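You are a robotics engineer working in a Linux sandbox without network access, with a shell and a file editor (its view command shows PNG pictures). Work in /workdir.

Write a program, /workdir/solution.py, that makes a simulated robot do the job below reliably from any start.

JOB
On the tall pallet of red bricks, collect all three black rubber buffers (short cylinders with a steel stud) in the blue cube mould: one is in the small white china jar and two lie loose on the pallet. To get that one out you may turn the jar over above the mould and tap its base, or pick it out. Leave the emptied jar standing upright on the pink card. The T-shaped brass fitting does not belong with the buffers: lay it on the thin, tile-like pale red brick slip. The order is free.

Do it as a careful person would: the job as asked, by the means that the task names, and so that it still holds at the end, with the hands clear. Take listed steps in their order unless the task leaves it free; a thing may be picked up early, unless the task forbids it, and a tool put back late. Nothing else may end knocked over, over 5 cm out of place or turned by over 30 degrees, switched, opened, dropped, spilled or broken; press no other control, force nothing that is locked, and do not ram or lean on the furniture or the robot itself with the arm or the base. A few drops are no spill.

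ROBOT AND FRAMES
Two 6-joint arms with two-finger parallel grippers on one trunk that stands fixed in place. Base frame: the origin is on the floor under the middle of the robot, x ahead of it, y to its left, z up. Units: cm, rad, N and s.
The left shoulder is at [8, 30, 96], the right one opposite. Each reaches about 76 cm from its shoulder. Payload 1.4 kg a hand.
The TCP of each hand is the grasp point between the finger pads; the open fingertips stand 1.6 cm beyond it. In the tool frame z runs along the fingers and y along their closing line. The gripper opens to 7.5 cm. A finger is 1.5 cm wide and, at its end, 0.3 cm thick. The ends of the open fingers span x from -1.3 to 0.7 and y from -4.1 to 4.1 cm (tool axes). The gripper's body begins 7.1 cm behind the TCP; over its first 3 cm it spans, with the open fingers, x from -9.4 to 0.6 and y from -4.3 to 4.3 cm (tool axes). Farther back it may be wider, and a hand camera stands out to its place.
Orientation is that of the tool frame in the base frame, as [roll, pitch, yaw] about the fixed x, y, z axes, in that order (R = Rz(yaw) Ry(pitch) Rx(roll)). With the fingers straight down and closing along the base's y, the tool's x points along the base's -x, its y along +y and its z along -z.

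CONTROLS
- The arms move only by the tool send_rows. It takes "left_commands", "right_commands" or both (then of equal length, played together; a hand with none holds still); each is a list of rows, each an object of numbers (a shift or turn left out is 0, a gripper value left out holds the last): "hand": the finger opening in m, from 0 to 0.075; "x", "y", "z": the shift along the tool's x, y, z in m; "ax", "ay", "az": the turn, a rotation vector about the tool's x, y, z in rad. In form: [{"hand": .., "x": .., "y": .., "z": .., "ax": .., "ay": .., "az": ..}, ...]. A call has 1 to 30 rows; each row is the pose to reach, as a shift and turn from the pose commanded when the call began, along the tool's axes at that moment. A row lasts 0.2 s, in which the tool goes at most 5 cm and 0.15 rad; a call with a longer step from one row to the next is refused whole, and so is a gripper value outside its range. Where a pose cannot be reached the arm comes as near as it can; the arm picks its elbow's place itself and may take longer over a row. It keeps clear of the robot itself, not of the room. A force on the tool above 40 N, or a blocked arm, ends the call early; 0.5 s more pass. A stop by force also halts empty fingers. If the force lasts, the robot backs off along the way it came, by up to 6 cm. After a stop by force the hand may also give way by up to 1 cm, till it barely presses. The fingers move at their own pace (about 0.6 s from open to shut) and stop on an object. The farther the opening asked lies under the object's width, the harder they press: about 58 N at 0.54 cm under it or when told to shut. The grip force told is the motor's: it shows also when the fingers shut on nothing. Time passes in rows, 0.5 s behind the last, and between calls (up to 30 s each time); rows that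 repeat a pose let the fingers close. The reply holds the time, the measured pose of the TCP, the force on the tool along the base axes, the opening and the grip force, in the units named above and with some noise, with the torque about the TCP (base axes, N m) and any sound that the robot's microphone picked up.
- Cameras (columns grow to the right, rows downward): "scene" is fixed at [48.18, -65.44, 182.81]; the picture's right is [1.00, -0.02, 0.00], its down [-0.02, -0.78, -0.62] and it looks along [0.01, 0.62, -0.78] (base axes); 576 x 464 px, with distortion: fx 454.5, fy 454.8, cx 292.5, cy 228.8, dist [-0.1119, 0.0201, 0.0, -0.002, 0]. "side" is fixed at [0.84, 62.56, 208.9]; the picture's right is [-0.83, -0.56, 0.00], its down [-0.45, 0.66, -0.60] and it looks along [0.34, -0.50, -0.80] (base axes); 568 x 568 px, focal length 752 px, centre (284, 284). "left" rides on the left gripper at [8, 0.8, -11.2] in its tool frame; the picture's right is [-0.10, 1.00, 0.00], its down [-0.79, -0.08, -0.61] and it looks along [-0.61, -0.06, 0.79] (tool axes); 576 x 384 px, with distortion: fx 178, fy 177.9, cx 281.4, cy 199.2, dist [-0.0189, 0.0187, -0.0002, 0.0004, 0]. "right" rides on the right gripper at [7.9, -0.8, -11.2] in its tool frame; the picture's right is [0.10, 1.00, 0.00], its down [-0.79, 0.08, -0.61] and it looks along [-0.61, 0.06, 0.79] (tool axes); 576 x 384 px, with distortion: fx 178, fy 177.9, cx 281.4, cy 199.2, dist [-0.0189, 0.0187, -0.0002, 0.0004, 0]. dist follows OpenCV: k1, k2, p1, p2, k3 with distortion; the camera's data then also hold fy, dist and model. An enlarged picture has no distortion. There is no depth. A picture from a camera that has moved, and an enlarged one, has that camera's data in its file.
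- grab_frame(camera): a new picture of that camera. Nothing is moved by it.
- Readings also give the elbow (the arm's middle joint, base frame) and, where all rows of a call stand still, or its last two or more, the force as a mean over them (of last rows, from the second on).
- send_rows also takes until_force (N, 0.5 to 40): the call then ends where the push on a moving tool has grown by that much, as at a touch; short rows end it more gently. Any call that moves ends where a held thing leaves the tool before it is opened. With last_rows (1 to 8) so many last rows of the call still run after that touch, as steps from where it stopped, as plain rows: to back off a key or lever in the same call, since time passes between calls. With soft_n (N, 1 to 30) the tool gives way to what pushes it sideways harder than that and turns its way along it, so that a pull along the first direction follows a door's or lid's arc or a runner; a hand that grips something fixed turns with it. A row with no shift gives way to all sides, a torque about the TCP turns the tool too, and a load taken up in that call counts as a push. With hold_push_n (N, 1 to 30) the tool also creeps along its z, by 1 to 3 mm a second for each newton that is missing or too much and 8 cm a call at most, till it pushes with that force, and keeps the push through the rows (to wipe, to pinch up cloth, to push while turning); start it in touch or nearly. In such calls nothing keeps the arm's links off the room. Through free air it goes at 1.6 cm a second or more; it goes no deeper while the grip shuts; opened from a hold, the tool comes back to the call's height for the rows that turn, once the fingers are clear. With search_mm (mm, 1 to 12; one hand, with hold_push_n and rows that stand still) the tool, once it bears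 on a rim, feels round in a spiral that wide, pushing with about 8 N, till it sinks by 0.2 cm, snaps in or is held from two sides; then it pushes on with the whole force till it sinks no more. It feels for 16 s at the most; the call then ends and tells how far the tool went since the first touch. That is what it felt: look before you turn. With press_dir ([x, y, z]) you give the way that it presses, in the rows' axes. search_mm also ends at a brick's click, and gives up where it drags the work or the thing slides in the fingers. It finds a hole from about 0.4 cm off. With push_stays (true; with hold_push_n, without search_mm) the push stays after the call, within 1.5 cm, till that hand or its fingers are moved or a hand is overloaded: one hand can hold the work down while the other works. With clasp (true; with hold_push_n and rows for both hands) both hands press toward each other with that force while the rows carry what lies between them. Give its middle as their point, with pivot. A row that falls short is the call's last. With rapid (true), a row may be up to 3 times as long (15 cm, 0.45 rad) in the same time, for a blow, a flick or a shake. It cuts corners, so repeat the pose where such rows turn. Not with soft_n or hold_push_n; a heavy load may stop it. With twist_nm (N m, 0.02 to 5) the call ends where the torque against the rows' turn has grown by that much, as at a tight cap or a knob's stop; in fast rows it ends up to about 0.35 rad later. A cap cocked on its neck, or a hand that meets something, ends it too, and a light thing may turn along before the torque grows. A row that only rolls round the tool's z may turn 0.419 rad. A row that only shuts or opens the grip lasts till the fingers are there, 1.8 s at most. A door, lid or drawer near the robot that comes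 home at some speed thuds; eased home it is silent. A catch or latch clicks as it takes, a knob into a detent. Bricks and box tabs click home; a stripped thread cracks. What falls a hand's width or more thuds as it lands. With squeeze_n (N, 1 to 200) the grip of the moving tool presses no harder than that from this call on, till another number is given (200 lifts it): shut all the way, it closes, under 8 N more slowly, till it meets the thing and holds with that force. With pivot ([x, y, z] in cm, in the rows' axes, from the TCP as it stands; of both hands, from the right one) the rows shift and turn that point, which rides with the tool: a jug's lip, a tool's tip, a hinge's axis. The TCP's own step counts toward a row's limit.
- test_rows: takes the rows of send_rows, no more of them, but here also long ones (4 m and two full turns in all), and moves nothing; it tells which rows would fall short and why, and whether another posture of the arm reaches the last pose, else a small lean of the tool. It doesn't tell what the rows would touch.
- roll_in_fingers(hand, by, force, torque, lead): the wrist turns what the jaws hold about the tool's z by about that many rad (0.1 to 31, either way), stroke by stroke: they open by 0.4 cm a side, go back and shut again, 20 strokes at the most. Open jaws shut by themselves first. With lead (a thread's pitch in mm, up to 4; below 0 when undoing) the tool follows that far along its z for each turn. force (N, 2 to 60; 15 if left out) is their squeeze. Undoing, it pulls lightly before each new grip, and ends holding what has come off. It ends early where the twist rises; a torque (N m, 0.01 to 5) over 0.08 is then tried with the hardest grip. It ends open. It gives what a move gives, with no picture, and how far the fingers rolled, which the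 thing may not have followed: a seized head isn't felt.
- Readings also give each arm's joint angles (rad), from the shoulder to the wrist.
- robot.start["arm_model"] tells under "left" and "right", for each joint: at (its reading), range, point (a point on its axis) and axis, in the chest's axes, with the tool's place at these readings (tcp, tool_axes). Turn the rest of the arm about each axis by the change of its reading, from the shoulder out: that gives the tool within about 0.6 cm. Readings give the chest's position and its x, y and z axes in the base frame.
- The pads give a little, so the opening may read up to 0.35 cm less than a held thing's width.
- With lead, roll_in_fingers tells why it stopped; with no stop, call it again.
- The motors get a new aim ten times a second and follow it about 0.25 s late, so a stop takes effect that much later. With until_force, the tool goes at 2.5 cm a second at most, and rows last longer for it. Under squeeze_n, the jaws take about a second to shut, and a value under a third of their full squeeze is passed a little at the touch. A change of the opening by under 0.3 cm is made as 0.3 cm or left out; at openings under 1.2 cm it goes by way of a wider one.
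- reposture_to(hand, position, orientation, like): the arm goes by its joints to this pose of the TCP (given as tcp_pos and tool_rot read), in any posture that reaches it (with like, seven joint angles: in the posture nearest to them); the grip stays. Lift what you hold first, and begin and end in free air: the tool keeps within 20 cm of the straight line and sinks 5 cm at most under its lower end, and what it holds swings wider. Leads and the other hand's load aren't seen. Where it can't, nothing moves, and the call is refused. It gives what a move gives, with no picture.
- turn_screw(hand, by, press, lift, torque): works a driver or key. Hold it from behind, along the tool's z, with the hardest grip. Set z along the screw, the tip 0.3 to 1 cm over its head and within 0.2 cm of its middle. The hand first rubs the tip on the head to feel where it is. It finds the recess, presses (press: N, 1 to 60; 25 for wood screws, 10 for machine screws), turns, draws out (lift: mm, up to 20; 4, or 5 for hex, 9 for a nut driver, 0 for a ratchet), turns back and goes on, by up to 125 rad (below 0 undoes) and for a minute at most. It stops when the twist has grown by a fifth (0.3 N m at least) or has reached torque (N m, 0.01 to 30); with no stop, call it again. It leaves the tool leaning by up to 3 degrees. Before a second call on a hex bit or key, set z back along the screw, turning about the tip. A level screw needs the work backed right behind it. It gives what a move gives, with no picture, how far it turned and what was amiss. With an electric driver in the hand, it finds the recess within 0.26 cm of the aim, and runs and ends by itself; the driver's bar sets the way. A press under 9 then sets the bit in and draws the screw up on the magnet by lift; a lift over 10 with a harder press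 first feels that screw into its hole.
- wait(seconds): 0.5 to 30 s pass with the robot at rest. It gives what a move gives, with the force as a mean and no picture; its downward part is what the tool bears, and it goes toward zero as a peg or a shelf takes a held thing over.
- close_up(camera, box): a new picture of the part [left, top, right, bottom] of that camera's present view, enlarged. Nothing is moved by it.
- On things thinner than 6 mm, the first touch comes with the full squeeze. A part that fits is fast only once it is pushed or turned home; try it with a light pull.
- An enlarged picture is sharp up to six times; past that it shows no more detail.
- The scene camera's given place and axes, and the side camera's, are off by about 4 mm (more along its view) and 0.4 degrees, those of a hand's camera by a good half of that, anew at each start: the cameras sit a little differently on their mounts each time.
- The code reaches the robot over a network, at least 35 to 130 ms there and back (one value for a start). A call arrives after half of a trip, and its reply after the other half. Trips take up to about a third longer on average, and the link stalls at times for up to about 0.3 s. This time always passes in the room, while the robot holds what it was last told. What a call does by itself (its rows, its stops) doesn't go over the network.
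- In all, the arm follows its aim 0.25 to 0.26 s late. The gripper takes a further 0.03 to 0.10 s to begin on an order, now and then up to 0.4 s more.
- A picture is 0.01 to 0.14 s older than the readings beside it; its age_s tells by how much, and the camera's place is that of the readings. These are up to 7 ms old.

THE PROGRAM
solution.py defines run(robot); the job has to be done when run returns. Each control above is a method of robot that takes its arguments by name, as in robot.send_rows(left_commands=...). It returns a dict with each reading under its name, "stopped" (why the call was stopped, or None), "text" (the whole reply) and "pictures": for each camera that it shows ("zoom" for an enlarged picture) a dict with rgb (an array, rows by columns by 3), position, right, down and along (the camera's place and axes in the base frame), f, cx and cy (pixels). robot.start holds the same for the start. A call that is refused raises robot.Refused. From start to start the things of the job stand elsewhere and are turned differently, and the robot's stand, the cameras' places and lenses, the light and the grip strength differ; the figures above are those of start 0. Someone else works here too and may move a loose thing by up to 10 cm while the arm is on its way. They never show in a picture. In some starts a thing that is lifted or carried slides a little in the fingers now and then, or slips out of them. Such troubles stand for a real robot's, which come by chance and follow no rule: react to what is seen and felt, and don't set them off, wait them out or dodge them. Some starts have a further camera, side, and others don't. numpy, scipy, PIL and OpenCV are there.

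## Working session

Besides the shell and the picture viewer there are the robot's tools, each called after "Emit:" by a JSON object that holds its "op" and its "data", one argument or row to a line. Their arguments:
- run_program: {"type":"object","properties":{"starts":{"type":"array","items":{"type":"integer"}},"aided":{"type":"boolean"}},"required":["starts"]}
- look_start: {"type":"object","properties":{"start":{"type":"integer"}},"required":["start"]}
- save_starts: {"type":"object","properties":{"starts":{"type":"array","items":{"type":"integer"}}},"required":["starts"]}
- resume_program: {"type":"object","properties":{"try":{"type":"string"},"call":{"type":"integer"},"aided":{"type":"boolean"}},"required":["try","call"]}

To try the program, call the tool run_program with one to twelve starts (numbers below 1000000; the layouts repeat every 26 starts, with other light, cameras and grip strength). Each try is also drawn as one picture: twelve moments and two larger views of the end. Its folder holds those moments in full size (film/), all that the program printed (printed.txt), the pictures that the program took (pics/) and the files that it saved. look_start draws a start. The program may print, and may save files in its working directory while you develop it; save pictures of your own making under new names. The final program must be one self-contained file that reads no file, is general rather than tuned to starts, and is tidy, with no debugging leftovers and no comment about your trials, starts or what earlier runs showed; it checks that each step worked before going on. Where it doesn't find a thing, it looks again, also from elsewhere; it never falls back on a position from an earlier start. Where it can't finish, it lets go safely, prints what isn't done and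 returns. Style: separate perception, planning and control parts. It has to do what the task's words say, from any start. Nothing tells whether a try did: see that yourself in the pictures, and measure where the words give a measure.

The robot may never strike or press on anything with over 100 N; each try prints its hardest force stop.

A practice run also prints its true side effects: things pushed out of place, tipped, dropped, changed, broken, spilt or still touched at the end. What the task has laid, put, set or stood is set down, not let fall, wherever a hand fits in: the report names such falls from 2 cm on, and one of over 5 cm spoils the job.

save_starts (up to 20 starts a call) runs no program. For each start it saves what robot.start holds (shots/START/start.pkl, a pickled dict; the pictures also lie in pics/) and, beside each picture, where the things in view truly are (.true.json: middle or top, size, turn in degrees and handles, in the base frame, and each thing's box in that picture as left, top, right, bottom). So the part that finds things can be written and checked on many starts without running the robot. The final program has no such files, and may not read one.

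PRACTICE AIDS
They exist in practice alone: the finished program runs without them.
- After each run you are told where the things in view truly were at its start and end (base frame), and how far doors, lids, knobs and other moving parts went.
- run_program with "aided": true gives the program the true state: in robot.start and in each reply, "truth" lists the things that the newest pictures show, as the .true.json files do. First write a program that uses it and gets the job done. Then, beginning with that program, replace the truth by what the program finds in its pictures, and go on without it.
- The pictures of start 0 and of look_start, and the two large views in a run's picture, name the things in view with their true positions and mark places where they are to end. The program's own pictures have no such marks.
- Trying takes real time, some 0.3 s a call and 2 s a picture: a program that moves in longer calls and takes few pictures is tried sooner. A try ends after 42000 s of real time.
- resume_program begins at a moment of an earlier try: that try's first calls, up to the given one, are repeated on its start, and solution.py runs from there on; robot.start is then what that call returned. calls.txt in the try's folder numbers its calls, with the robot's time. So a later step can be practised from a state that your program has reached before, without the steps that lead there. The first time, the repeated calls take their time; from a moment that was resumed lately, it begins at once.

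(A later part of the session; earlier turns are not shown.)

View /workdir/v/a.png

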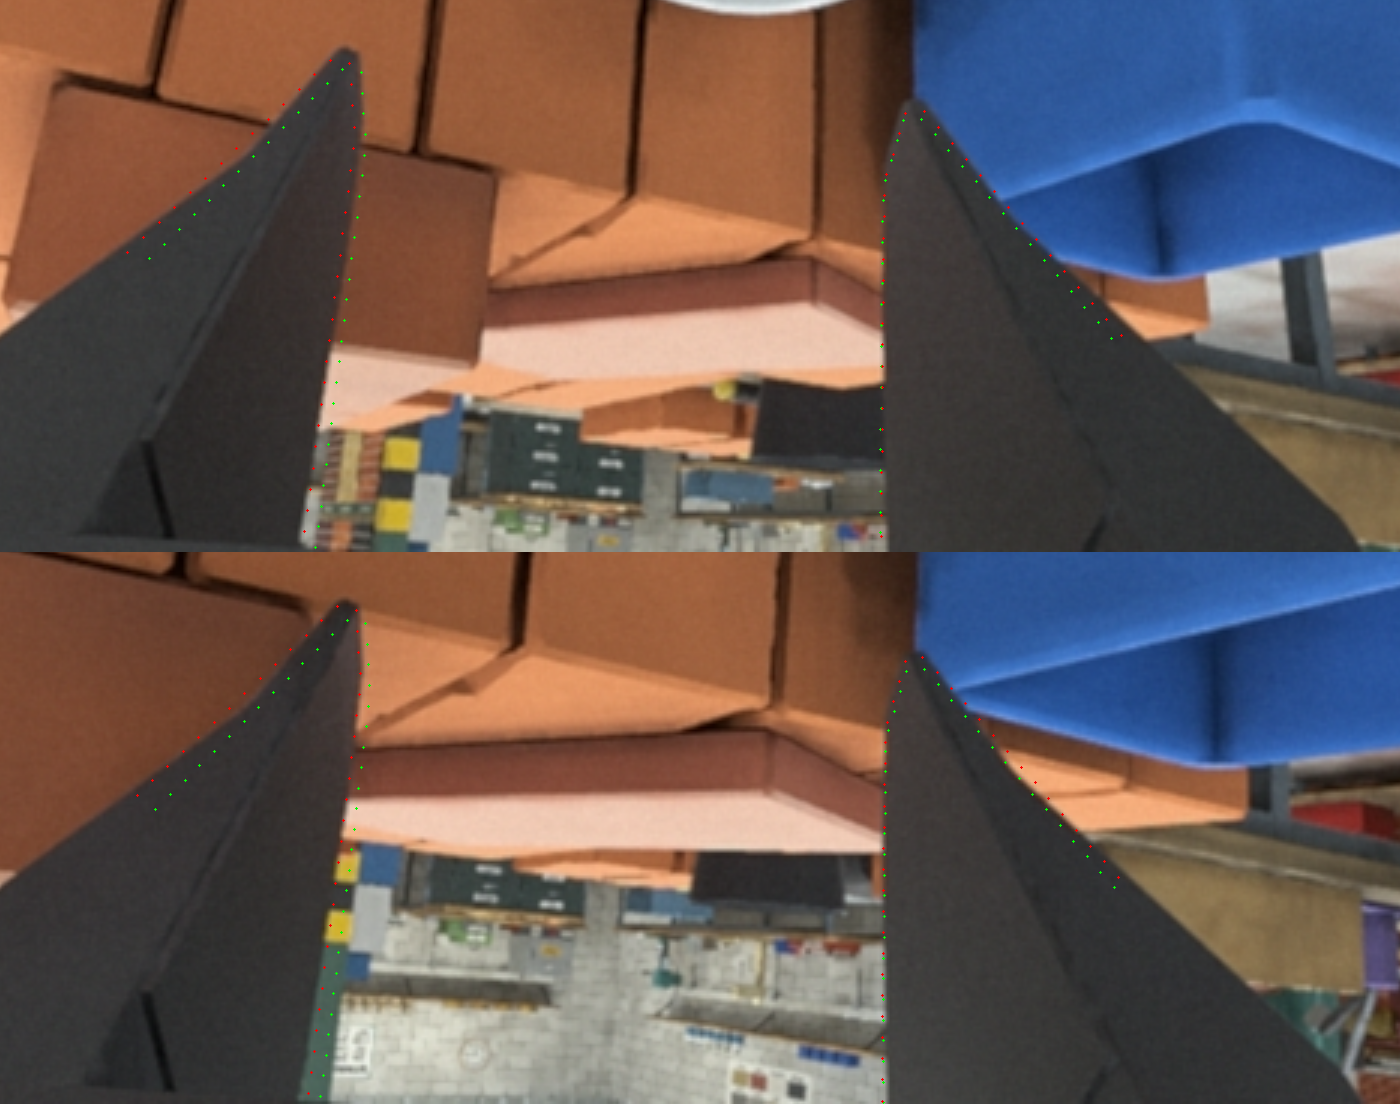

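```bash
cd /workdir && ls -la . src dev runs 2>/dev/null && cat src/10_geometry.py
```

```text
.:
total 48
drwxr-xr-x  9 agent agent 4096 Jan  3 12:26 .
drwxr-xr-x 22 root  root  4096 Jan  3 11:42 ..
drwxr-xr-x  2 agent agent 4096 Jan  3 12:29 dev
drwxr-xr-x  2 agent agent 4096 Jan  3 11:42 pics
drwxr-xr-x  7 agent agent 4096 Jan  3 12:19 runs
drwxr-xr-x 42 agent agent 4096 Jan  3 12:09 shots
-rw-r--r--  1 agent agent 7812 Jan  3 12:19 solution.py
drwxr-xr-x  2 agent agent 4096 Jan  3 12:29 src
drwxr-xr-x  3 agent agent 4096 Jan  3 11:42 start0
drwxr-xr-x  2 agent agent 4096 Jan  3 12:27 v

dev:
total 48
drwxr-xr-x 2 agent agent 4096 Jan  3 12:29 .
drwxr-xr-x 9 agent agent 4096 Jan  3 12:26 ..
-rw-r--r-- 1 agent agent 2496 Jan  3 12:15 base.py
-rw-r--r-- 1 agent agent 1183 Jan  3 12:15 e1.py
-rw-r--r-- 1 agent agent 1919 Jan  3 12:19 e2.py
-rw-r--r-- 1 agent agent 3397 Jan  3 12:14 kin.py
-rw-r--r-- 1 agent agent 1960 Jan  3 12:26 lib.py
-rw-r--r-- 1 agent agent  728 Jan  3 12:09 mont.py
-rw-r--r-- 1 agent agent  699 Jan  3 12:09 summ.py
-rw-r--r-- 1 agent agent  806 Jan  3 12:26 t1.py
-rw-r--r-- 1 agent agent 2662 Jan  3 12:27 t2.py
-rw-r--r-- 1 agent agent 1574 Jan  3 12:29 t3.py

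runs:
total 28
drwxr-xr-x 7 agent agent 4096 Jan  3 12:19 .
drwxr-xr-x 9 agent agent 4096 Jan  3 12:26 ..
drwxr-xr-x 4 agent agent 4096 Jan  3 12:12 003_start7
drwxr-xr-x 4 agent agent 4096 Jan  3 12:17 004_start7
drwxr-xr-x 4 agent agent 4096 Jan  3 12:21 005_start1
drwxr-xr-x 4 agent agent 4096 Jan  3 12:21 005_start12
drwxr-xr-x 4 agent agent 4096 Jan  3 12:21 005_start7

src:
total 32
drwxr-xr-x 2 agent agent  4096 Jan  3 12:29 .
drwxr-xr-x 9 agent agent  4096 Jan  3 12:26 ..
-rw-r--r-- 1 agent agent  3370 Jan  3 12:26 10_geometry.py
-rw-r--r-- 1 agent agent  5453 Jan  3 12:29 20_models.py
-rw-r--r-- 1 agent agent 11556 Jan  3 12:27 30_perception.py
"""Collect three rubber buffers in the cube mould, stand the emptied jar on the
card and lay the brass tee on the brick slip.

Parts: geometry, models, perception, planning, control, and the job itself.
Lengths are in cm, angles in rad, poses are 4 x 4 matrices in the base frame.
"""
import itertools
from dataclasses import dataclass, field

import cv2
import numpy as np
from scipy.spatial.transform import Rotation

# =============================================================================
# Geometry
# =============================================================================

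UP = np.array([0.0, 0.0, 1.0])
DEG = np.pi / 180


def unit(v):
    v = np.asarray(v, float)
    return v / np.maximum(np.linalg.norm(v, axis=-1, keepdims=True), 1e-9)


def turn(vector):
    return Rotation.from_rotvec(vector).as_matrix()


def turn_of(matrix):
    return Rotation.from_matrix(matrix).as_rotvec()


def pose(position, axes=np.eye(3)):
    position = np.asarray(position, float)
    T = np.zeros(np.broadcast_shapes(position.shape[:-1], axes.shape[:-2]) + (4, 4))
    T[..., :3, :3], T[..., :3, 3], T[..., 3, 3] = axes, position, 1.0
    return T


def flat_pose(x, y, z, yaw=0.0):
    return pose([x, y, z], turn(UP * yaw))


def inverse(T):
    back = np.swapaxes(T[..., :3, :3], -1, -2)
    return pose(-(back @ T[..., :3, 3:])[..., 0], back)


def apply(T, points):
    """Points (n x 3) moved by one pose, or by each of many."""
    return points @ np.swapaxes(T[..., :3, :3], -1, -2) + T[..., None, :3, 3]


def shifted(T, shift):
    return pose(T[..., :3, 3] + shift, T[..., :3, :3])


def nudged(T, change):
    """The pose shifted by change[:3] and turned about its origin by change[3:]."""
    return pose(T[:3, 3] + change[:3], turn(change[3:]) @ T[:3, :3])


def difference(T, origin):
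    """The change by which nudged() turns the origin pose into T."""
    return np.r_[T[:3, 3] - origin[:3, 3], turn_of(T[:3, :3] @ origin[:3, :3].T)]


def yaw_of(T):
    return np.arctan2(T[1, 0], T[0, 0])


def lathe(profile, count=32):
    """Points of a solid of revolution about z from its (radius, height) pairs."""
    a = np.linspace(0, 2 * np.pi, count, endpoint=False)
    return np.concatenate([np.c_[r * np.cos(a), r * np.sin(a), np.full(count, z)]
                           for r, z in profile])


def slab(half_x, half_y, heights, corner=0.0):
    """Points of an upright box with rounded corners."""
    ring = []
    for k, (sx, sy) in enumerate([(1, 1), (-1, 1), (-1, -1), (1, -1)]):
        for a in (k + np.linspace(0, 1, 4 if corner else 1)) * np.pi / 2:
            ring.append([sx * (half_x - corner) + corner * np.cos(a),
                         sy * (half_y - corner) + corner * np.sin(a)])
    return np.array([[x, y, z] for z in heights for x, y in ring])


def _depth(*excess):
    excess = np.stack(excess)
    return np.linalg.norm(np.maximum(excess, 0), axis=0) + np.minimum(excess.max(0), 0)


def box_distance(p, half_x, half_y, low, high):
    """Signed distance of points from an upright box about the z axis."""
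    return _depth(np.abs(p[..., 0]) - half_x, np.abs(p[..., 1]) - half_y,
                  np.maximum(low - p[..., 2], p[..., 2] - high))


def cylinder_distance(p, radius, low, high):
    return _depth(np.hypot(p[..., 0], p[..., 1]) - radius,
                  np.maximum(low - p[..., 2], p[..., 2] - high))
```

```bash
cd /workdir && cat src/20_models.py && cat src/30_perception.py
```

```text
# =============================================================================
# Models of the things and of the hand
# =============================================================================

PALLET_TOP = 94.5
BRICK_HEIGHT = 11.2
BRICK_TOP = PALLET_TOP + BRICK_HEIGHT

BUFFER_RADIUS, BUFFER_BODY, BUFFER_HEIGHT, STUD_RADIUS = 1.95, 2.9, 4.8, 0.39
MOULD_HALF, MOULD_INNER, MOULD_FLOOR, MOULD_HEIGHT = 5.8, 5.0, 0.8, 10.8
JAR_HEIGHT, JAR_FLOOR, JAR_MOUTH, JAR_RIM, JAR_BELLY = 6.5, 0.8, 3.4, 3.9, 4.45
TEE_RADIUS, TEE_REACH = 1.05, 2.35
CARD_HALF, CARD_HEIGHT = (6.35, 3.8), 0.2
SLIP_HALF, SLIP_HEIGHT = (10.0, 5.6), 1.8
THICK_HALF, THICK_HEIGHT = (11.9, 5.6), 5.8


@dataclass
class Part:
    """A convex piece whose outline shows in pictures."""
    points: np.ndarray
    cue: str                # picture cue that is higher inside the outline than outside
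    hidden_by: tuple = ()   # other parts that swallow this one's outline


@dataclass
class Shape:
    """A kind of thing. Its origin is the middle of its foot."""
    name: str
    level: float            # height of the surface that it stands on
    height: float
    radius: float
    parts: list
    distance: callable      # signed distance of points in its own frame
    symmetry: float = 0.0   # turn about z after which it looks the same; 0 if round


@dataclass(eq=False)
class Thing:
    shape: Shape
    pose: np.ndarray
    support: float = 0.0    # share of its outline that was last found in a picture
    spread: float = 1.0     # how far off its place may be

    @property
    def place(self):
        return self.pose[:3, 3]

    @property
    def middle(self):
        return self.place + self.pose[:3, 2] * self.shape.height / 2

    def distance(self, points):
        return self.shape.distance((points - self.place) @ self.pose[:3, :3])


def _buffer_distance(p):
    return np.minimum(cylinder_distance(p, BUFFER_RADIUS, 0, BUFFER_BODY),
                      cylinder_distance(p, STUD_RADIUS, 0, BUFFER_HEIGHT))


def _mould_distance(p):
    return np.maximum(box_distance(p, MOULD_HALF, MOULD_HALF, 0, MOULD_HEIGHT),
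                      -box_distance(p, MOULD_INNER, MOULD_INNER, MOULD_FLOOR, 99))


def _jar_distance(p):
    outer = np.interp(p[..., 2], [0, 3.2, 5.8], [3.0, JAR_BELLY, JAR_RIM])
    return np.maximum(cylinder_distance(p, outer, 0, JAR_HEIGHT),
                      -cylinder_distance(p, JAR_MOUTH, JAR_FLOOR, 99))


def _tee_distance(p):
    p = p - UP * TEE_RADIUS
    return np.minimum(cylinder_distance(p[..., [1, 2, 0]], TEE_RADIUS, -TEE_REACH, TEE_REACH),
                      cylinder_distance(p[..., [0, 2, 1]], TEE_RADIUS, 0, TEE_REACH))


def _tee_parts():
    """The run lies along x and the branch along y; each ends in a wider socket."""
    def tube(order, radius, start, end):
        return lathe([(radius, start), (radius, end)], 16)[:, order] + UP * TEE_RADIUS
    along_x, along_y = [2, 0, 1], [0, 2, 1]
    tubes = [tube(along_x, 0.87, -1.3, 1.3), tube(along_y, 0.87, 0, 1.3),
             tube(along_x, TEE_RADIUS, 1.3, TEE_REACH), tube(along_x, TEE_RADIUS, -TEE_REACH, -1.3),
             tube(along_y, TEE_RADIUS, 1.3, TEE_REACH)]
    return [Part(t, 'brass', tuple(j for j in range(5) if j != i)) for i, t in enumerate(tubes)]


def _block(name, level, half, height, cue):
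    return Shape(name, level, height, float(np.hypot(*half)), [Part(slab(*half, [height]), cue)],
                 lambda p: box_distance(p, *half, 0, height), np.pi)


BUFFER = Shape('buffer', PALLET_TOP, BUFFER_HEIGHT, BUFFER_RADIUS, [
    Part(lathe([(1.94, BUFFER_BODY - 0.13), (1.94, BUFFER_BODY)]), 'light'),
    Part(lathe([(1.94, 0.16), (1.94, BUFFER_BODY - 0.13)]), 'dark', (0,))], _buffer_distance)
MOULD = Shape('mould', PALLET_TOP, MOULD_HEIGHT, 8.0, [
    Part(np.r_[slab(MOULD_HALF, MOULD_HALF, [0.4, 10.55], 0.9),
               slab(5.5, 5.5, [0.1, MOULD_HEIGHT], 0.7)], 'blue'),
    Part(slab(MOULD_INNER, MOULD_INNER, [MOULD_HEIGHT], 0.4), 'dark')], _mould_distance, np.pi / 2)
JAR = Shape('jar', PALLET_TOP, JAR_HEIGHT, JAR_BELLY, [
    Part(lathe([(2.9, 0), (3.9, 1.7), (4.3, 2.5), (JAR_BELLY, 3.3), (4.35, 4.1),
                (JAR_RIM, 6.25), (3.7, JAR_HEIGHT)]), 'light'),
    Part(lathe([(JAR_MOUTH, 6.4)]), 'dark')], _jar_distance)
TEE = Shape('tee', PALLET_TOP, 2 * TEE_RADIUS, 2.6, _tee_parts(), _tee_distance, 2 * np.pi)
CARD = _block('card', PALLET_TOP, CARD_HALF, CARD_HEIGHT, 'pink')
SLIP = _block('slip', BRICK_TOP, SLIP_HALF, SLIP_HEIGHT, 'pale')
THICK_BRICK = _block('thick brick', BRICK_TOP, THICK_HALF, THICK_HEIGHT, 'pale')

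# A finger in the tool frame, as cross-sections: z, its -x edge, its thickness.
FINGER_EDGE = 0.65
FINGER_SECTIONS = np.array([[1.6, -0.6, 0.3], [0.0, -1.9, 0.6], [-1.4, -3.0, 1.0],
                            [-2.85, -4.2, 1.45], [-4.05, -5.8, 1.8], [-5.0, -7.9, 2.1],
                            [-5.5, -9.4, 2.25], [-7.0, -9.4, 2.25]])
HAND_AXIS = -4.4            # tool x of the wrist's roll axis


def hand_blocks(opening):
    """Convex pieces of the hand (tool frame) that can hide things from its camera."""
    finger = np.array([[x, y, z] for z, edge, thick in FINGER_SECTIONS
                       for x in (FINGER_EDGE + 0.1, edge) for y in (-0.15, thick + 0.15)])
    finger[:, 1] += opening / 2
    finger[:, 2] += 0.15
    body = np.r_[slab(5.2, 4.8, [-8.8, -6.8]), lathe([(3.0, -14.0)], 12)] + [HAND_AXIS, 0, 0]
    return [finger, finger * [1, -1, 1], body]


# =============================================================================
# Perception
# =============================================================================

def white_balance(rgb):
    """Channel gains that make the picture's light, nearly grey pixels grey."""
    pixels = rgb.reshape(-1, 3).astype(float)
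    high, low = pixels.max(1), pixels.min(1)
    grey = pixels[(high < 248) & (high > np.percentile(high, 40)) & (high - low < 0.22 * high)]
    if len(grey) < 500:
        return np.ones(3)
    return 1 / np.median(grey / grey.mean(1, keepdims=True), 0)


def ramp(value, low, high):
    return np.clip((value - low) / (high - low), 0, 1)


class View:
    """A picture with its camera as read, and its colour cues."""

    def __init__(self, picture, gains, masks=()):
        self.camera = pose(picture['position'],
                           Rotation.from_matrix(np.c_[picture['right'], picture['down'],
                                                      picture['along']]).as_matrix())
        self.focal = np.array([picture['f'], picture.get('fy', picture['f'])])
        self.centre = np.array([picture['cx'], picture['cy']]) - 0.5
        self.lens = np.asarray(picture.get('dist', np.zeros(5)), float)
        self.rgb = picture['rgb']
        self.size = np.array(self.rgb.shape[1::-1])
        smooth = cv2.GaussianBlur(self.rgb.astype(np.float32), (0, 0), 0.7)
        red, green, blue = np.moveaxis(np.log(smooth * gains + 6).astype(np.float32), 2, 0)
        self.redness, self.yellowness, self.light = red - green, green - blue, blue
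        self.cues = {}
        self.masked = np.zeros(self.rgb.shape[:2], np.uint8)
        for points in masks:
            pixels, depth = self.project(points)
            if (depth > 0.5).sum() > 2:
                outline = cv2.convexHull(np.clip(pixels[depth > 0.5], -9e3, 9e3).astype(np.int32))
                cv2.fillConvexPoly(self.masked, outline, 1)

    def cue(self, name):
        if name not in self.cues:
            r, y = self.redness, self.yellowness
            self.cues[name] = {
                'light': lambda: self.light,
                'dark': lambda: -self.light,
                'blue': lambda: ramp(-r - y, 0.2, 0.9),
                'pink': lambda: ramp(r - 1.3 * y, 0.1, 0.5) * ramp(r, 0.0, 0.15) * ramp(-y, -0.15, 0),
                'brass': lambda: ramp(y - r, 0.08, 0.38) * ramp(r, -0.05, 0.08),
                'pale': lambda: (ramp(-(r + y), -0.72, -0.44) * ramp(r - y, 0.0, 0.06)
                                 * ramp(r, 0.08, 0.16) * ramp(y, -0.04, 0.04)),
                'brick': lambda: ramp(r, 0.15, 0.22) * ramp(y, 0.0, 0.08) * ramp(r - y, -0.3, -0.2),
            }[name]()
        return self.cues[name]

    def project(self, points, camera=None):
        """Pixels and depths of points; the camera stands as read unless given."""
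        camera = self.camera if camera is None else camera
        p = (points - camera[:3, 3]) @ camera[:3, :3]
        depth = p[..., 2]
        x, y = p[..., 0] / np.maximum(depth, 0.3), p[..., 1] / np.maximum(depth, 0.3)
        k1, k2, p1, p2, _ = self.lens
        r2 = np.minimum(x * x + y * y, 5.0)
        scale = 1 + r2 * (k1 + r2 * k2)
        bent = np.stack([x * scale + 2 * p1 * x * y + p2 * (r2 + 2 * x * x),
                         y * scale + 2 * p2 * x * y + p1 * (r2 + 2 * y * y)], -1)
        return bent * self.focal + self.centre, depth

    def shows(self, pixels, depth, border=2):
        """Which pixels lie in the picture and are not covered by the robot."""
        inside = (depth > 1) & np.all((pixels >= border) & (pixels <= self.size - 1 - border), -1)
        index = np.clip(pixels, 0, self.size - 1).astype(int)
        return inside & (self.masked[index[..., 1], index[..., 0]] == 0)

    def sample(self, name, pixels):
        flat = np.ascontiguousarray(pixels.reshape(-1, pixels.shape[-2], 2), np.float32)
        values = cv2.remap(self.cue(name), flat, None, cv2.INTER_LINEAR,
                           borderMode=cv2.BORDER_REPLICATE)
        return values.reshape(pixels.shape[:-1])


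def outline_samples(view, camera, thing, count=56):
    """Per part: outline points in the thing's frame, their pixels' outward normals, the cue."""
    local = inverse(thing.pose) @ camera
    hulls = []
    for part in thing.shape.parts:
        p = (part.points - local[:3, 3]) @ local[:3, :3]
        if p[:, 2].min() < 1.0:
            return []
        flat = (1000 * p[:, :2] / p[:, 2:]).astype(np.float32)
        order = cv2.convexHull(flat, returnPoints=False)[:, 0]
        hulls.append((flat[order], part.points[order], p[order, 2]))
    samples = []
    for part, (flat, corners, depth) in zip(thing.shape.parts, hulls):
        edges = np.roll(flat, -1, 0) - flat
        lengths = np.linalg.norm(edges, axis=1)
        ends = np.cumsum(lengths)
        along = (np.arange(count) + 0.5) / count * ends[-1]
        i = np.searchsorted(ends, along)
        j = (i + 1) % len(flat)
        share = 1 - (ends[i] - along) / lengths[i]
        spots = flat[i] + edges[i] * share[:, None]
        share = share / depth[j] / (share / depth[j] + (1 - share) / depth[i])
        points = corners[i] + (corners[j] - corners[i]) * share[:, None]
        normals = unit(edges[i][:, ::-1] * [1, -1])
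        keep = np.ones(count, bool)
        for other in part.hidden_by:
            rim = hulls[other][0]
            outward = unit((np.roll(rim, -1, 0) - rim)[:, ::-1] * [1, -1])
            keep &= np.einsum('nmk,mk->nm', spots[:, None] - rim, outward).max(1) > 60 / depth.mean()
        samples.append((points[keep], normals[keep], part.cue))
    return samples


def unobstructed(points, eye, obstacles):
    """Which points are seen from the eye past the obstacles."""
    rays = points[:, None] + unit(eye - points)[:, None] * np.arange(0.6, 14, 0.45)[:, None]
    clear = np.ones(len(points), bool)
    for obstacle in obstacles:
        if (obstacle.distance(rays[:, ::6]) < 1.5).any():
            clear &= obstacle.distance(rays).min(1) > 0.05
    return clear


def find_edges(view, cue, pixels, normals, reach):
    """Offsets along the normals, within reach (px), of the best falling edges; their strengths."""
    taps = np.linspace(-1, 1, 25)
    offsets = reach[:, None] * taps
    gap = np.maximum(1.5, reach / 12)[:, None]
    across = normals[:, None, ::-1] * [1, -1]

    def profile(at):
        spots = pixels[:, None] + normals[:, None] * at[..., None]
        return sum(view.sample(cue, spots + across * k) for k in (-1.2, 0, 1.2)) / 3

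    fall = profile(offsets - gap) - profile(offsets + gap)
    peak = (fall[:, 1:-1] >= fall[:, :-2]) & (fall[:, 1:-1] >= fall[:, 2:])
    merit = np.where(peak, np.sqrt(np.maximum(fall[:, 1:-1], 0)), 0) * np.exp(-0.7 * taps[1:-1] ** 2)
    rows, best = np.arange(len(pixels)), merit.argmax(1) + 1
    a, b, c = fall[rows, best - 1], fall[rows, best], fall[rows, best + 1]
    fine = np.clip(0.5 * (a - c) / np.minimum(a - 2 * b + c, -1e-6), -0.5, 0.5)
    return offsets[rows, best] + fine * reach / 12, np.where(merit.max(1) > 0, b, 0)


@dataclass
class Sight:
    """Pictures taken by one camera from one place.

    mount is the pose, as read, of what carries the camera; the true one is
    nudged(mount, error).
    """
    views: list
    mount: np.ndarray
    error: np.ndarray = field(default_factory=lambda: np.zeros(6))

    def camera(self, view, error=None):
        return nudged(self.mount, self.error if error is None else error) @ inverse(self.mount) @ view.camera


MIN_CONTRAST = 0.16
COARSE_TO_FINE = (2.0, 1.4, 1.0, 0.7, 0.5, 0.35, 0.25, 0.25)


def fit_outlines(sight, things, spreads, camera_spread=np.zeros(6), reaches=COARSE_TO_FINE,
                 obstacles=()):
    """Move the things and the camera till the things' outlines lie on edges of the pictures.

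    Each spread holds six standard deviations about the present pose, 0 for fixed.
    Updates the poses, the supports and the sight's error; returns how much of
    each outline was in view.
    """
    scale = np.concatenate([camera_spread] + list(spreads)).reshape(-1, 6)
    free = np.argwhere(scale > 0)
    state = np.zeros_like(scale)
    first_error, first_poses = sight.error.copy(), [thing.pose for thing in things]

    def pixels_of(view, k, points, at):
        camera = sight.camera(view, first_error + at[0] * scale[0])
        return view.project(apply(nudged(first_poses[k], at[k + 1] * scale[k + 1]), points), camera)

    for reach in reaches:
        slopes, gaps, widths, weights = [], [], [], []
        found, seen, total = np.zeros((3, len(things)))
        for view, (k, thing) in itertools.product(sight.views, enumerate(things)):
            camera = sight.camera(view)
            samples = outline_samples(view, camera, thing)
            if not samples:
                continue
            points, normals = (np.concatenate([s[i] for s in samples]) for i in (0, 1))
            cues = np.concatenate([[s[2]] * len(s[0]) for s in samples])
            pixels, depth = pixels_of(view, k, points, state)
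            shown = view.shows(pixels, depth)
            if shown.any():
                others = [o for o in obstacles if o is not thing]
                shown &= unobstructed(apply(thing.pose, points), camera[:3, 3], others)
            total[k] = len(points)
            if shown.sum() < 4:
                continue
            points, normals, cues, pixels = points[shown], normals[shown], cues[shown], pixels[shown]
            px_per_cm = view.focal[0] / depth[shown]
            window = np.maximum(2.5, min(reach, 0.6 * thing.shape.radius) * px_per_cm)
            offset, strength = np.zeros((2, len(points)))
            for cue in set(cues):
                m = cues == cue
                offset[m], strength[m] = find_edges(view, cue, pixels[m], normals[m], window[m])
            good = (strength > MIN_CONTRAST) & view.shows(pixels + normals * offset[:, None], depth[shown])
            noise = np.hypot(0.5, 0.04 * px_per_cm)
            if len(points) >= 0.8 * seen[k]:
                seen[k], found[k] = len(points), (good & (np.abs(offset) < 2.5 * noise)).sum()
            slope = np.zeros((len(points), len(free)))
            for column, (row, axis) in enumerate(free):
                if row in (0, k + 1):
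                    at = state.copy()
                    at[row, axis] += 1e-3
                    slope[:, column] = ((pixels_of(view, k, points, at)[0] - pixels) * normals).sum(1) * 1e3
            slopes.append((slope / noise[:, None])[good])
            gaps.append((offset / noise)[good])
            widths.append(np.maximum(1.5, 0.25 * window / noise)[good])
            weights.append(0.3 * ramp(strength, 0, 2.5 * MIN_CONTRAST)[good])
        if slopes and len(free):
            slope, gap, width, weight = map(np.concatenate, (slopes, gaps, widths, weights))
            now, step = state[tuple(free.T)], np.zeros(len(free))
            for widen in (2, 1, 1, 1):
                w = weight / (1 + ((gap - slope @ step) / (widen * width)) ** 2) ** 2 * (1.5 / width)
                step = np.linalg.solve(slope.T @ (slope * w[:, None]) + np.eye(len(free)),
                                       slope.T @ (w * gap) - now)
            state[tuple(free.T)] = now + step
        sight.error = first_error + state[0] * scale[0]
        for k, thing in enumerate(things):
            thing.pose = nudged(first_poses[k], state[k + 1] * scale[k + 1])
            thing.support = found[k] / max(seen[k], 1)
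    return seen / np.maximum(total, 1)
```

```bash
cd /workdir && cat dev/kin.py dev/base.py dev/lib.py dev/e2.py dev/mont.py
```

```text
import numpy as np
from scipy.spatial.transform import Rotation
UP = np.array([0.0, 0.0, 1.0])

def unit(v):
    v = np.asarray(v, float)
    return v / np.linalg.norm(v, axis=-1, keepdims=True)

def turn(vector):
    return Rotation.from_rotvec(vector).as_matrix()

def turn_of(matrix):
    return Rotation.from_matrix(matrix).as_rotvec()

def pose(position, axes):
    T = np.eye(4)
    T[:3, :3], T[:3, 3] = axes, position
    return T

def tool_axes(heading, tilt, roll=0.0):
    down = np.diag([-1.0, 1.0, -1.0])
    return turn([0, 0, heading]) @ turn([0, -tilt, 0]) @ down @ turn([0, 0, roll])

class ArmModel:
    """yaw, shoulder, elbow, wrist pitch, wrist yaw, roll"""
    def __init__(self, model, chest):
        keep = [i for i, (lo, hi) in enumerate(model['range']) if hi > lo]
        self.keep = keep
        self.at = np.array(model['at'])[keep]
        self.range = np.array(model['range'])[keep]
        self.points = np.array(model['point'])[keep] + chest
        self.axes = unit(np.array(model['axis'])[keep])
        self.home = pose(np.array(model['tcp']) + chest, Rotation.from_matrix(np.array(model['tool_axes']).T).as_matrix())

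    def frames(self, q):
        T = np.eye(4); out = []
        for p, a, d in zip(self.points, self.axes, q - self.at):
            R = turn(a * d)
            T = T @ pose(p - R @ p, R)
            out.append(T)
        return out

    def fk(self, q):
        return self.frames(q)[-1] @ self.home

class Kin:
    def __init__(self, model, chest):
        m = ArmModel(model, chest)
        self.m = m
        self.range = m.range
        self.keep = m.keep
        zero = np.array([0, 0, 0, 0, np.pi / 2, 0])
        F = m.frames(zero)
        P = np.array([(F[i] @ np.r_[m.points[i], 1])[:3] for i in range(6)])
        self.sign = np.sign(m.axes[0][2])
        self.base = np.array([P[0, 0], P[0, 1], P[1, 2]])
        self.offset = P[1, 0] - P[0, 0]
        self.upper = P[2, 2] - P[1, 2]
        self.fore = np.linalg.norm(P[3] - P[2])
        self.crook = np.arctan2(P[2, 0] - P[3, 0], P[3, 2] - P[2, 2])
        self.link = P[4, 2] - P[3, 2]
        self.hand = m.fk(zero)[:3, 3] - np.array([P[5, 0], P[5, 1], P[4, 2]])
    def ik(self, p, R):
        w = p - R @ self.hand - self.base
        yaw = np.arctan2(w[..., 1], w[..., 0])
        c, s = np.cos(yaw)[..., None], np.sin(yaw)[..., None]
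        row0 = c * R[..., 0, :] + s * R[..., 1, :]
        row1 = c * R[..., 1, :] - s * R[..., 0, :]
        side = -np.arcsin(np.clip(row1[..., 2], -1, 1))
        pitch = np.arctan2(row0[..., 2], R[..., 2, 2]) % (2 * np.pi)
        roll = np.arctan2(row1[..., 0], row1[..., 1])
        r = np.hypot(w[..., 0], w[..., 1]) - self.offset - self.link * np.sin(pitch)
        z = w[..., 2] - self.link * np.cos(pitch)
        span = np.hypot(r, z)
        bend = np.arccos(np.clip((span**2 - self.upper**2 - self.fore**2) / (2 * self.upper * self.fore), -1, 1))
        shoulder = np.arctan2(r, z) - np.arctan2(self.fore * np.sin(bend), self.upper + self.fore * np.cos(bend))
        elbow = bend + self.crook
        q = np.stack([self.sign * yaw, shoulder, elbow, pitch - shoulder - elbow, np.pi / 2 + self.sign * side, self.sign * roll], -1)
        return q, self.upper + self.fore - span
    def ok(self,p,R,slack=0.5,m=0.05):
        q,s=self.ik(p,R)
        return (s>slack)&np.all((q>self.range[:,0]+m)&(q<self.range[:,1]-m),-1)

import cv2, pickle
np.set_printoptions(precision=3,suppress=True,linewidth=200)
def proj(p,X):
    d=np.asarray(X,float)-p['position']
    x,y,z=d@p['right'],d@p['down'],d@p['along']
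    x=x/z;y=y/z
    if 'dist' in p:
        k=p['dist']; r2=x*x+y*y; s=1+k[0]*r2+k[1]*r2*r2
        x,y=x*s+2*k[2]*x*y+k[3]*(r2+2*x*x),y*s+k[2]*(r2+2*y*y)+2*k[3]*x*y
    return p['cx']+p['f']*x,p['cy']+p.get('fy',p['f'])*y,z
LOG=[]
def zoom(robot,cam,X,rad,p=None,tag=''):
    p=p or robot.start['pictures'][cam]
    u,v,z=proj(p,X); h=rad*p['f']/z
    H,W=p['rgb'].shape[:2]
    try:
        r=robot.close_up(camera=cam,box=[int(max(0,u-h)),int(max(0,v-h)),int(min(W,u+h)),int(min(H,v+h))])
        LOG.append((tag,cam,r))
        return r
    except robot.Refused as e: print('refused',e)
def save(): pickle.dump(LOG,open('log.pkl','wb'))
class Arm:
    def __init__(s,robot,side):
        s.robot=robot;s.side=side
        st=robot.start
        s.kin=Kin(st['arm_model'][side],np.array(st['chest position']))
        s.read(st); s.cmd=s.T.copy()
    def read(s,r):
        s.r=r
        s.T=pose(r[s.side+'_tcp_pos'],Rotation.from_euler('xyz',r[s.side+'_tool_rot']).as_matrix())
        s.q=np.array(r[s.side+'_joint angles'])[s.kin.keep]
    def move(s,p,R,step=3.0,astep=0.12,hand=None,hold=0,show=True,**kw):
        p=np.array(p,float)
        d=p-s.cmd[:3,3]; w=turn_of(s.cmd[:3,:3].T@R)
        n=max(1,int(np.ceil(max(np.linalg.norm(d)/step,np.linalg.norm(w)/astep))))
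        d=s.cmd[:3,:3].T@d/100
        rows=[]
        for i in list(range(1,n+1))+[n]*hold:
            t=i/n
            rows.append(dict(zip(('x','y','z','ax','ay','az'),map(float,np.r_[d*t,w*t]))))
            if hand is not None: rows[-1]['hand']=hand/100
        r=s.robot.send_rows(**{s.side+'_commands':rows},**kw)
        s.cmd=pose(p,R); s.read(r)
        if show: print(s.side,'cmd',p,'err',s.T[:3,3]-p,'rot',np.degrees(turn_of(s.T[:3,:3]@R.T)),'dq',np.degrees(s.q-s.kin.ik(p,R)[0]),'F',r[s.side+'_force'],'w',r[s.side+'_gripper_width'],r[s.side+'_finger_force'],r['stopped'] or '')
        return r
    def go(s,x,y,z,tilt,roll=0,dh=0,**kw):
        hd=np.arctan2(y-s.kin.base[1],x-s.kin.base[0])+np.radians(dh)
        R=tool_axes(hd,np.radians(tilt),np.radians(roll))
        if not s.kin.ok(np.array([x,y,z]),R,0.1,0.01): print('NOT OK',x,y,z,tilt)
        return s.move([x,y,z],R,**kw)
    def look(s,tag=''):
        r=s.robot.grab_frame(camera=s.side); LOG.append((tag,s.side,r,s.r)); return r['pictures'][s.side]
import sys,glob,pickle,json,time; sys.path.insert(0,'/workdir/dev')
for _f in sorted(glob.glob('/workdir/src/*.py')): exec(compile(open(_f).read(),_f,'exec'))
from mont import mont
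np.set_printoptions(precision=2,suppress=True,linewidth=200)
KIND={'rubber buffer':BUFFER,'empty cube mould':MOULD,'cube mould':MOULD,'sugar bowl':JAR,'index card':CARD,'brass tee':TEE,'brick slip':SLIP}
def true_things(tr):
    out=[]
    for t in tr:
        sh=KIND.get(t['name'])
        if t['name']=='facing brick' and t['centre'][2]>106: sh=THICK_BRICK
        if sh is None: continue
        T=flat_pose(t['centre'][0],t['centre'][1],t['foot_top_z'][0],t['yaw']*DEG)
        if sh is TEE: T=T@pose([0,-0.65,0])
        out.append(Thing(sh,T))
    return out
def draw(sight,view,things,S=1.0,col=(255,0,0),im=None):
    if im is None:
        im=view.rgb.copy(); im[view.masked>0]=im[view.masked>0]*0.7+np.array([0,60,0])
        im=cv2.resize(im,None,fx=S,fy=S)
    cam=sight.camera(view)
    for t in things:
        for pts,n,cue in outline_samples(view,cam,t):
            px,d=view.project(apply(t.pose,pts),cam)
            for p in px:
                if abs(p).max()<1e4: cv2.circle(im,(int((p[0]+.5)*S),int((p[1]+.5)*S)),1,col,-1)
    return im
def tool_of(r,side): return pose(r[side+'_tcp_pos'],Rotation.from_euler('xyz',r[side+'_tool_rot']).as_matrix())
def load_sights(path,start):
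    L=pickle.load(open(path,'rb')); st=pickle.load(open(f'/workdir/shots/{start}/start.pkl','rb'))
    out=[]
    for l in L[1:]:
        side=l[1]; g=white_balance(st['pictures'][side]['rgb'])
        pic=list(l[2]['pictures'].values())[0]
        if len(l)==4:
            T=tool_of(l[3],side); masks=[apply(T,b) for b in hand_blocks(l[3][side+'_gripper_width'])]
            s=Sight([View(pic,g,masks)],T); s.tag=l[0]; s.side=side; s.truth=l[2]['truth']; s.q=np.array(l[3][side+'_joint angles']); out.append(s)
        else: s.views.append(View(pic,g,masks))
    return out
def mint(A,x,y,z):
    hd=np.arctan2(y-A.kin.base[1],x-A.kin.base[0])
    for t in range(0,100):
        if A.kin.ok(np.array([x,y,z]),tool_axes(hd,np.radians(t)),1.0,0.08): return t
def run(robot):
    L=Arm(robot,'left'); Rr=Arm(robot,'right')
    tr={}
    for t in robot.start['truth']: tr.setdefault(t['name'],[]).append(t)
    LOG.append(('truth',robot.start['truth']))
    for A in (L,Rr):
        p=A.T[:3,3]
        A.go(p[0],p[1],max(p[2],100),15,show=False); A.go(34,p[1],116,45,show=False)
    def over(A,c,dz,back=0,extra=0,rad=6,name='',roll=0):
        c=np.array(c); u=unit(np.r_[c[:2]-A.kin.base[:2],0]); p=c+[0,0,dz]-u*back
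        t=mint(A,*p)
        if t is None: return
        A.go(*p,t+extra,roll=roll,show=False,hold=2)
        pic=A.look(name)
        zoom(robot,A.side,c,rad,pic,tag=name+'z')
    m=np.array(tr['empty cube mould'][0]['centre']); j=np.array(tr['sugar bowl'][0]['centre'])
    bs=[np.array(t['centre']) for t in tr['rubber buffer'] if t['foot_top_z'][0]<95]
    tee=np.array(tr['brass tee'][0]['centre']); card=np.array(tr['index card'][0]['centre']); slip=np.array(tr['brick slip'][0]['centre'])
    for b in bs:
        over(L,b,14,4,name='buf',rad=4); over(L,b,8,0,name='buf',rad=4); over(L,b,5.5,0,name='buf',rad=4); over(L,b,14,4,name='buf',rad=4)
    over(L,tee,14,4,name='tee',rad=4); over(L,tee,8,0,name='tee',rad=4); over(L,tee,18,4,name='tee',rad=4)
    over(L,m,16,6,name='mould',rad=10); over(L,m,12,0,name='mould',rad=10); over(L,m,20,0,name='mould',rad=10)
    over(L,slip,16,16,name='slip',rad=12)
    L.go(34,30,120,50,show=False)
    over(Rr,m,16,6,name='mould',rad=10); over(Rr,m,12,0,name='mould',rad=10)
    over(Rr,slip,16,16,name='slip',rad=12)
    over(Rr,j,16,2,name='jar');over(Rr,j,11,0,name='jar');over(Rr,j,7,0,name='jar'); over(Rr,j,7,12,name='jar',extra=25)
    over(Rr,card,14,2,name='card',rad=9); over(Rr,card,9,0,name='card',rad=9)
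    save()
import sys,pickle,cv2,numpy as np
def mont(ims,cols,path,labels=None):
    h=max(i.shape[0] for i in ims); w=max(i.shape[1] for i in ims)
    rows=(len(ims)+cols-1)//cols
    M=np.zeros((rows*h,cols*w,3),np.uint8)
    for k,i in enumerate(ims):
        i=np.ascontiguousarray(i).copy()
        if labels: 
            cv2.putText(i,str(labels[k]),(5,20),0,0.7,(0,0,0),4); cv2.putText(i,str(labels[k]),(5,20),0,0.7,(255,255,0),2)
        M[k//cols*h:k//cols*h+i.shape[0],k%cols*w:k%cols*w+i.shape[1]]=i
    cv2.imwrite(path,M[...,::-1])
if __name__=='__main__':
    cam=sys.argv[1]; ss=[int(x) for x in sys.argv[3:]]
    mont([pickle.load(open(f'shots/{s}/start.pkl','rb'))['pictures'][cam]['rgb'] for s in ss],3,sys.argv[2],ss)
```

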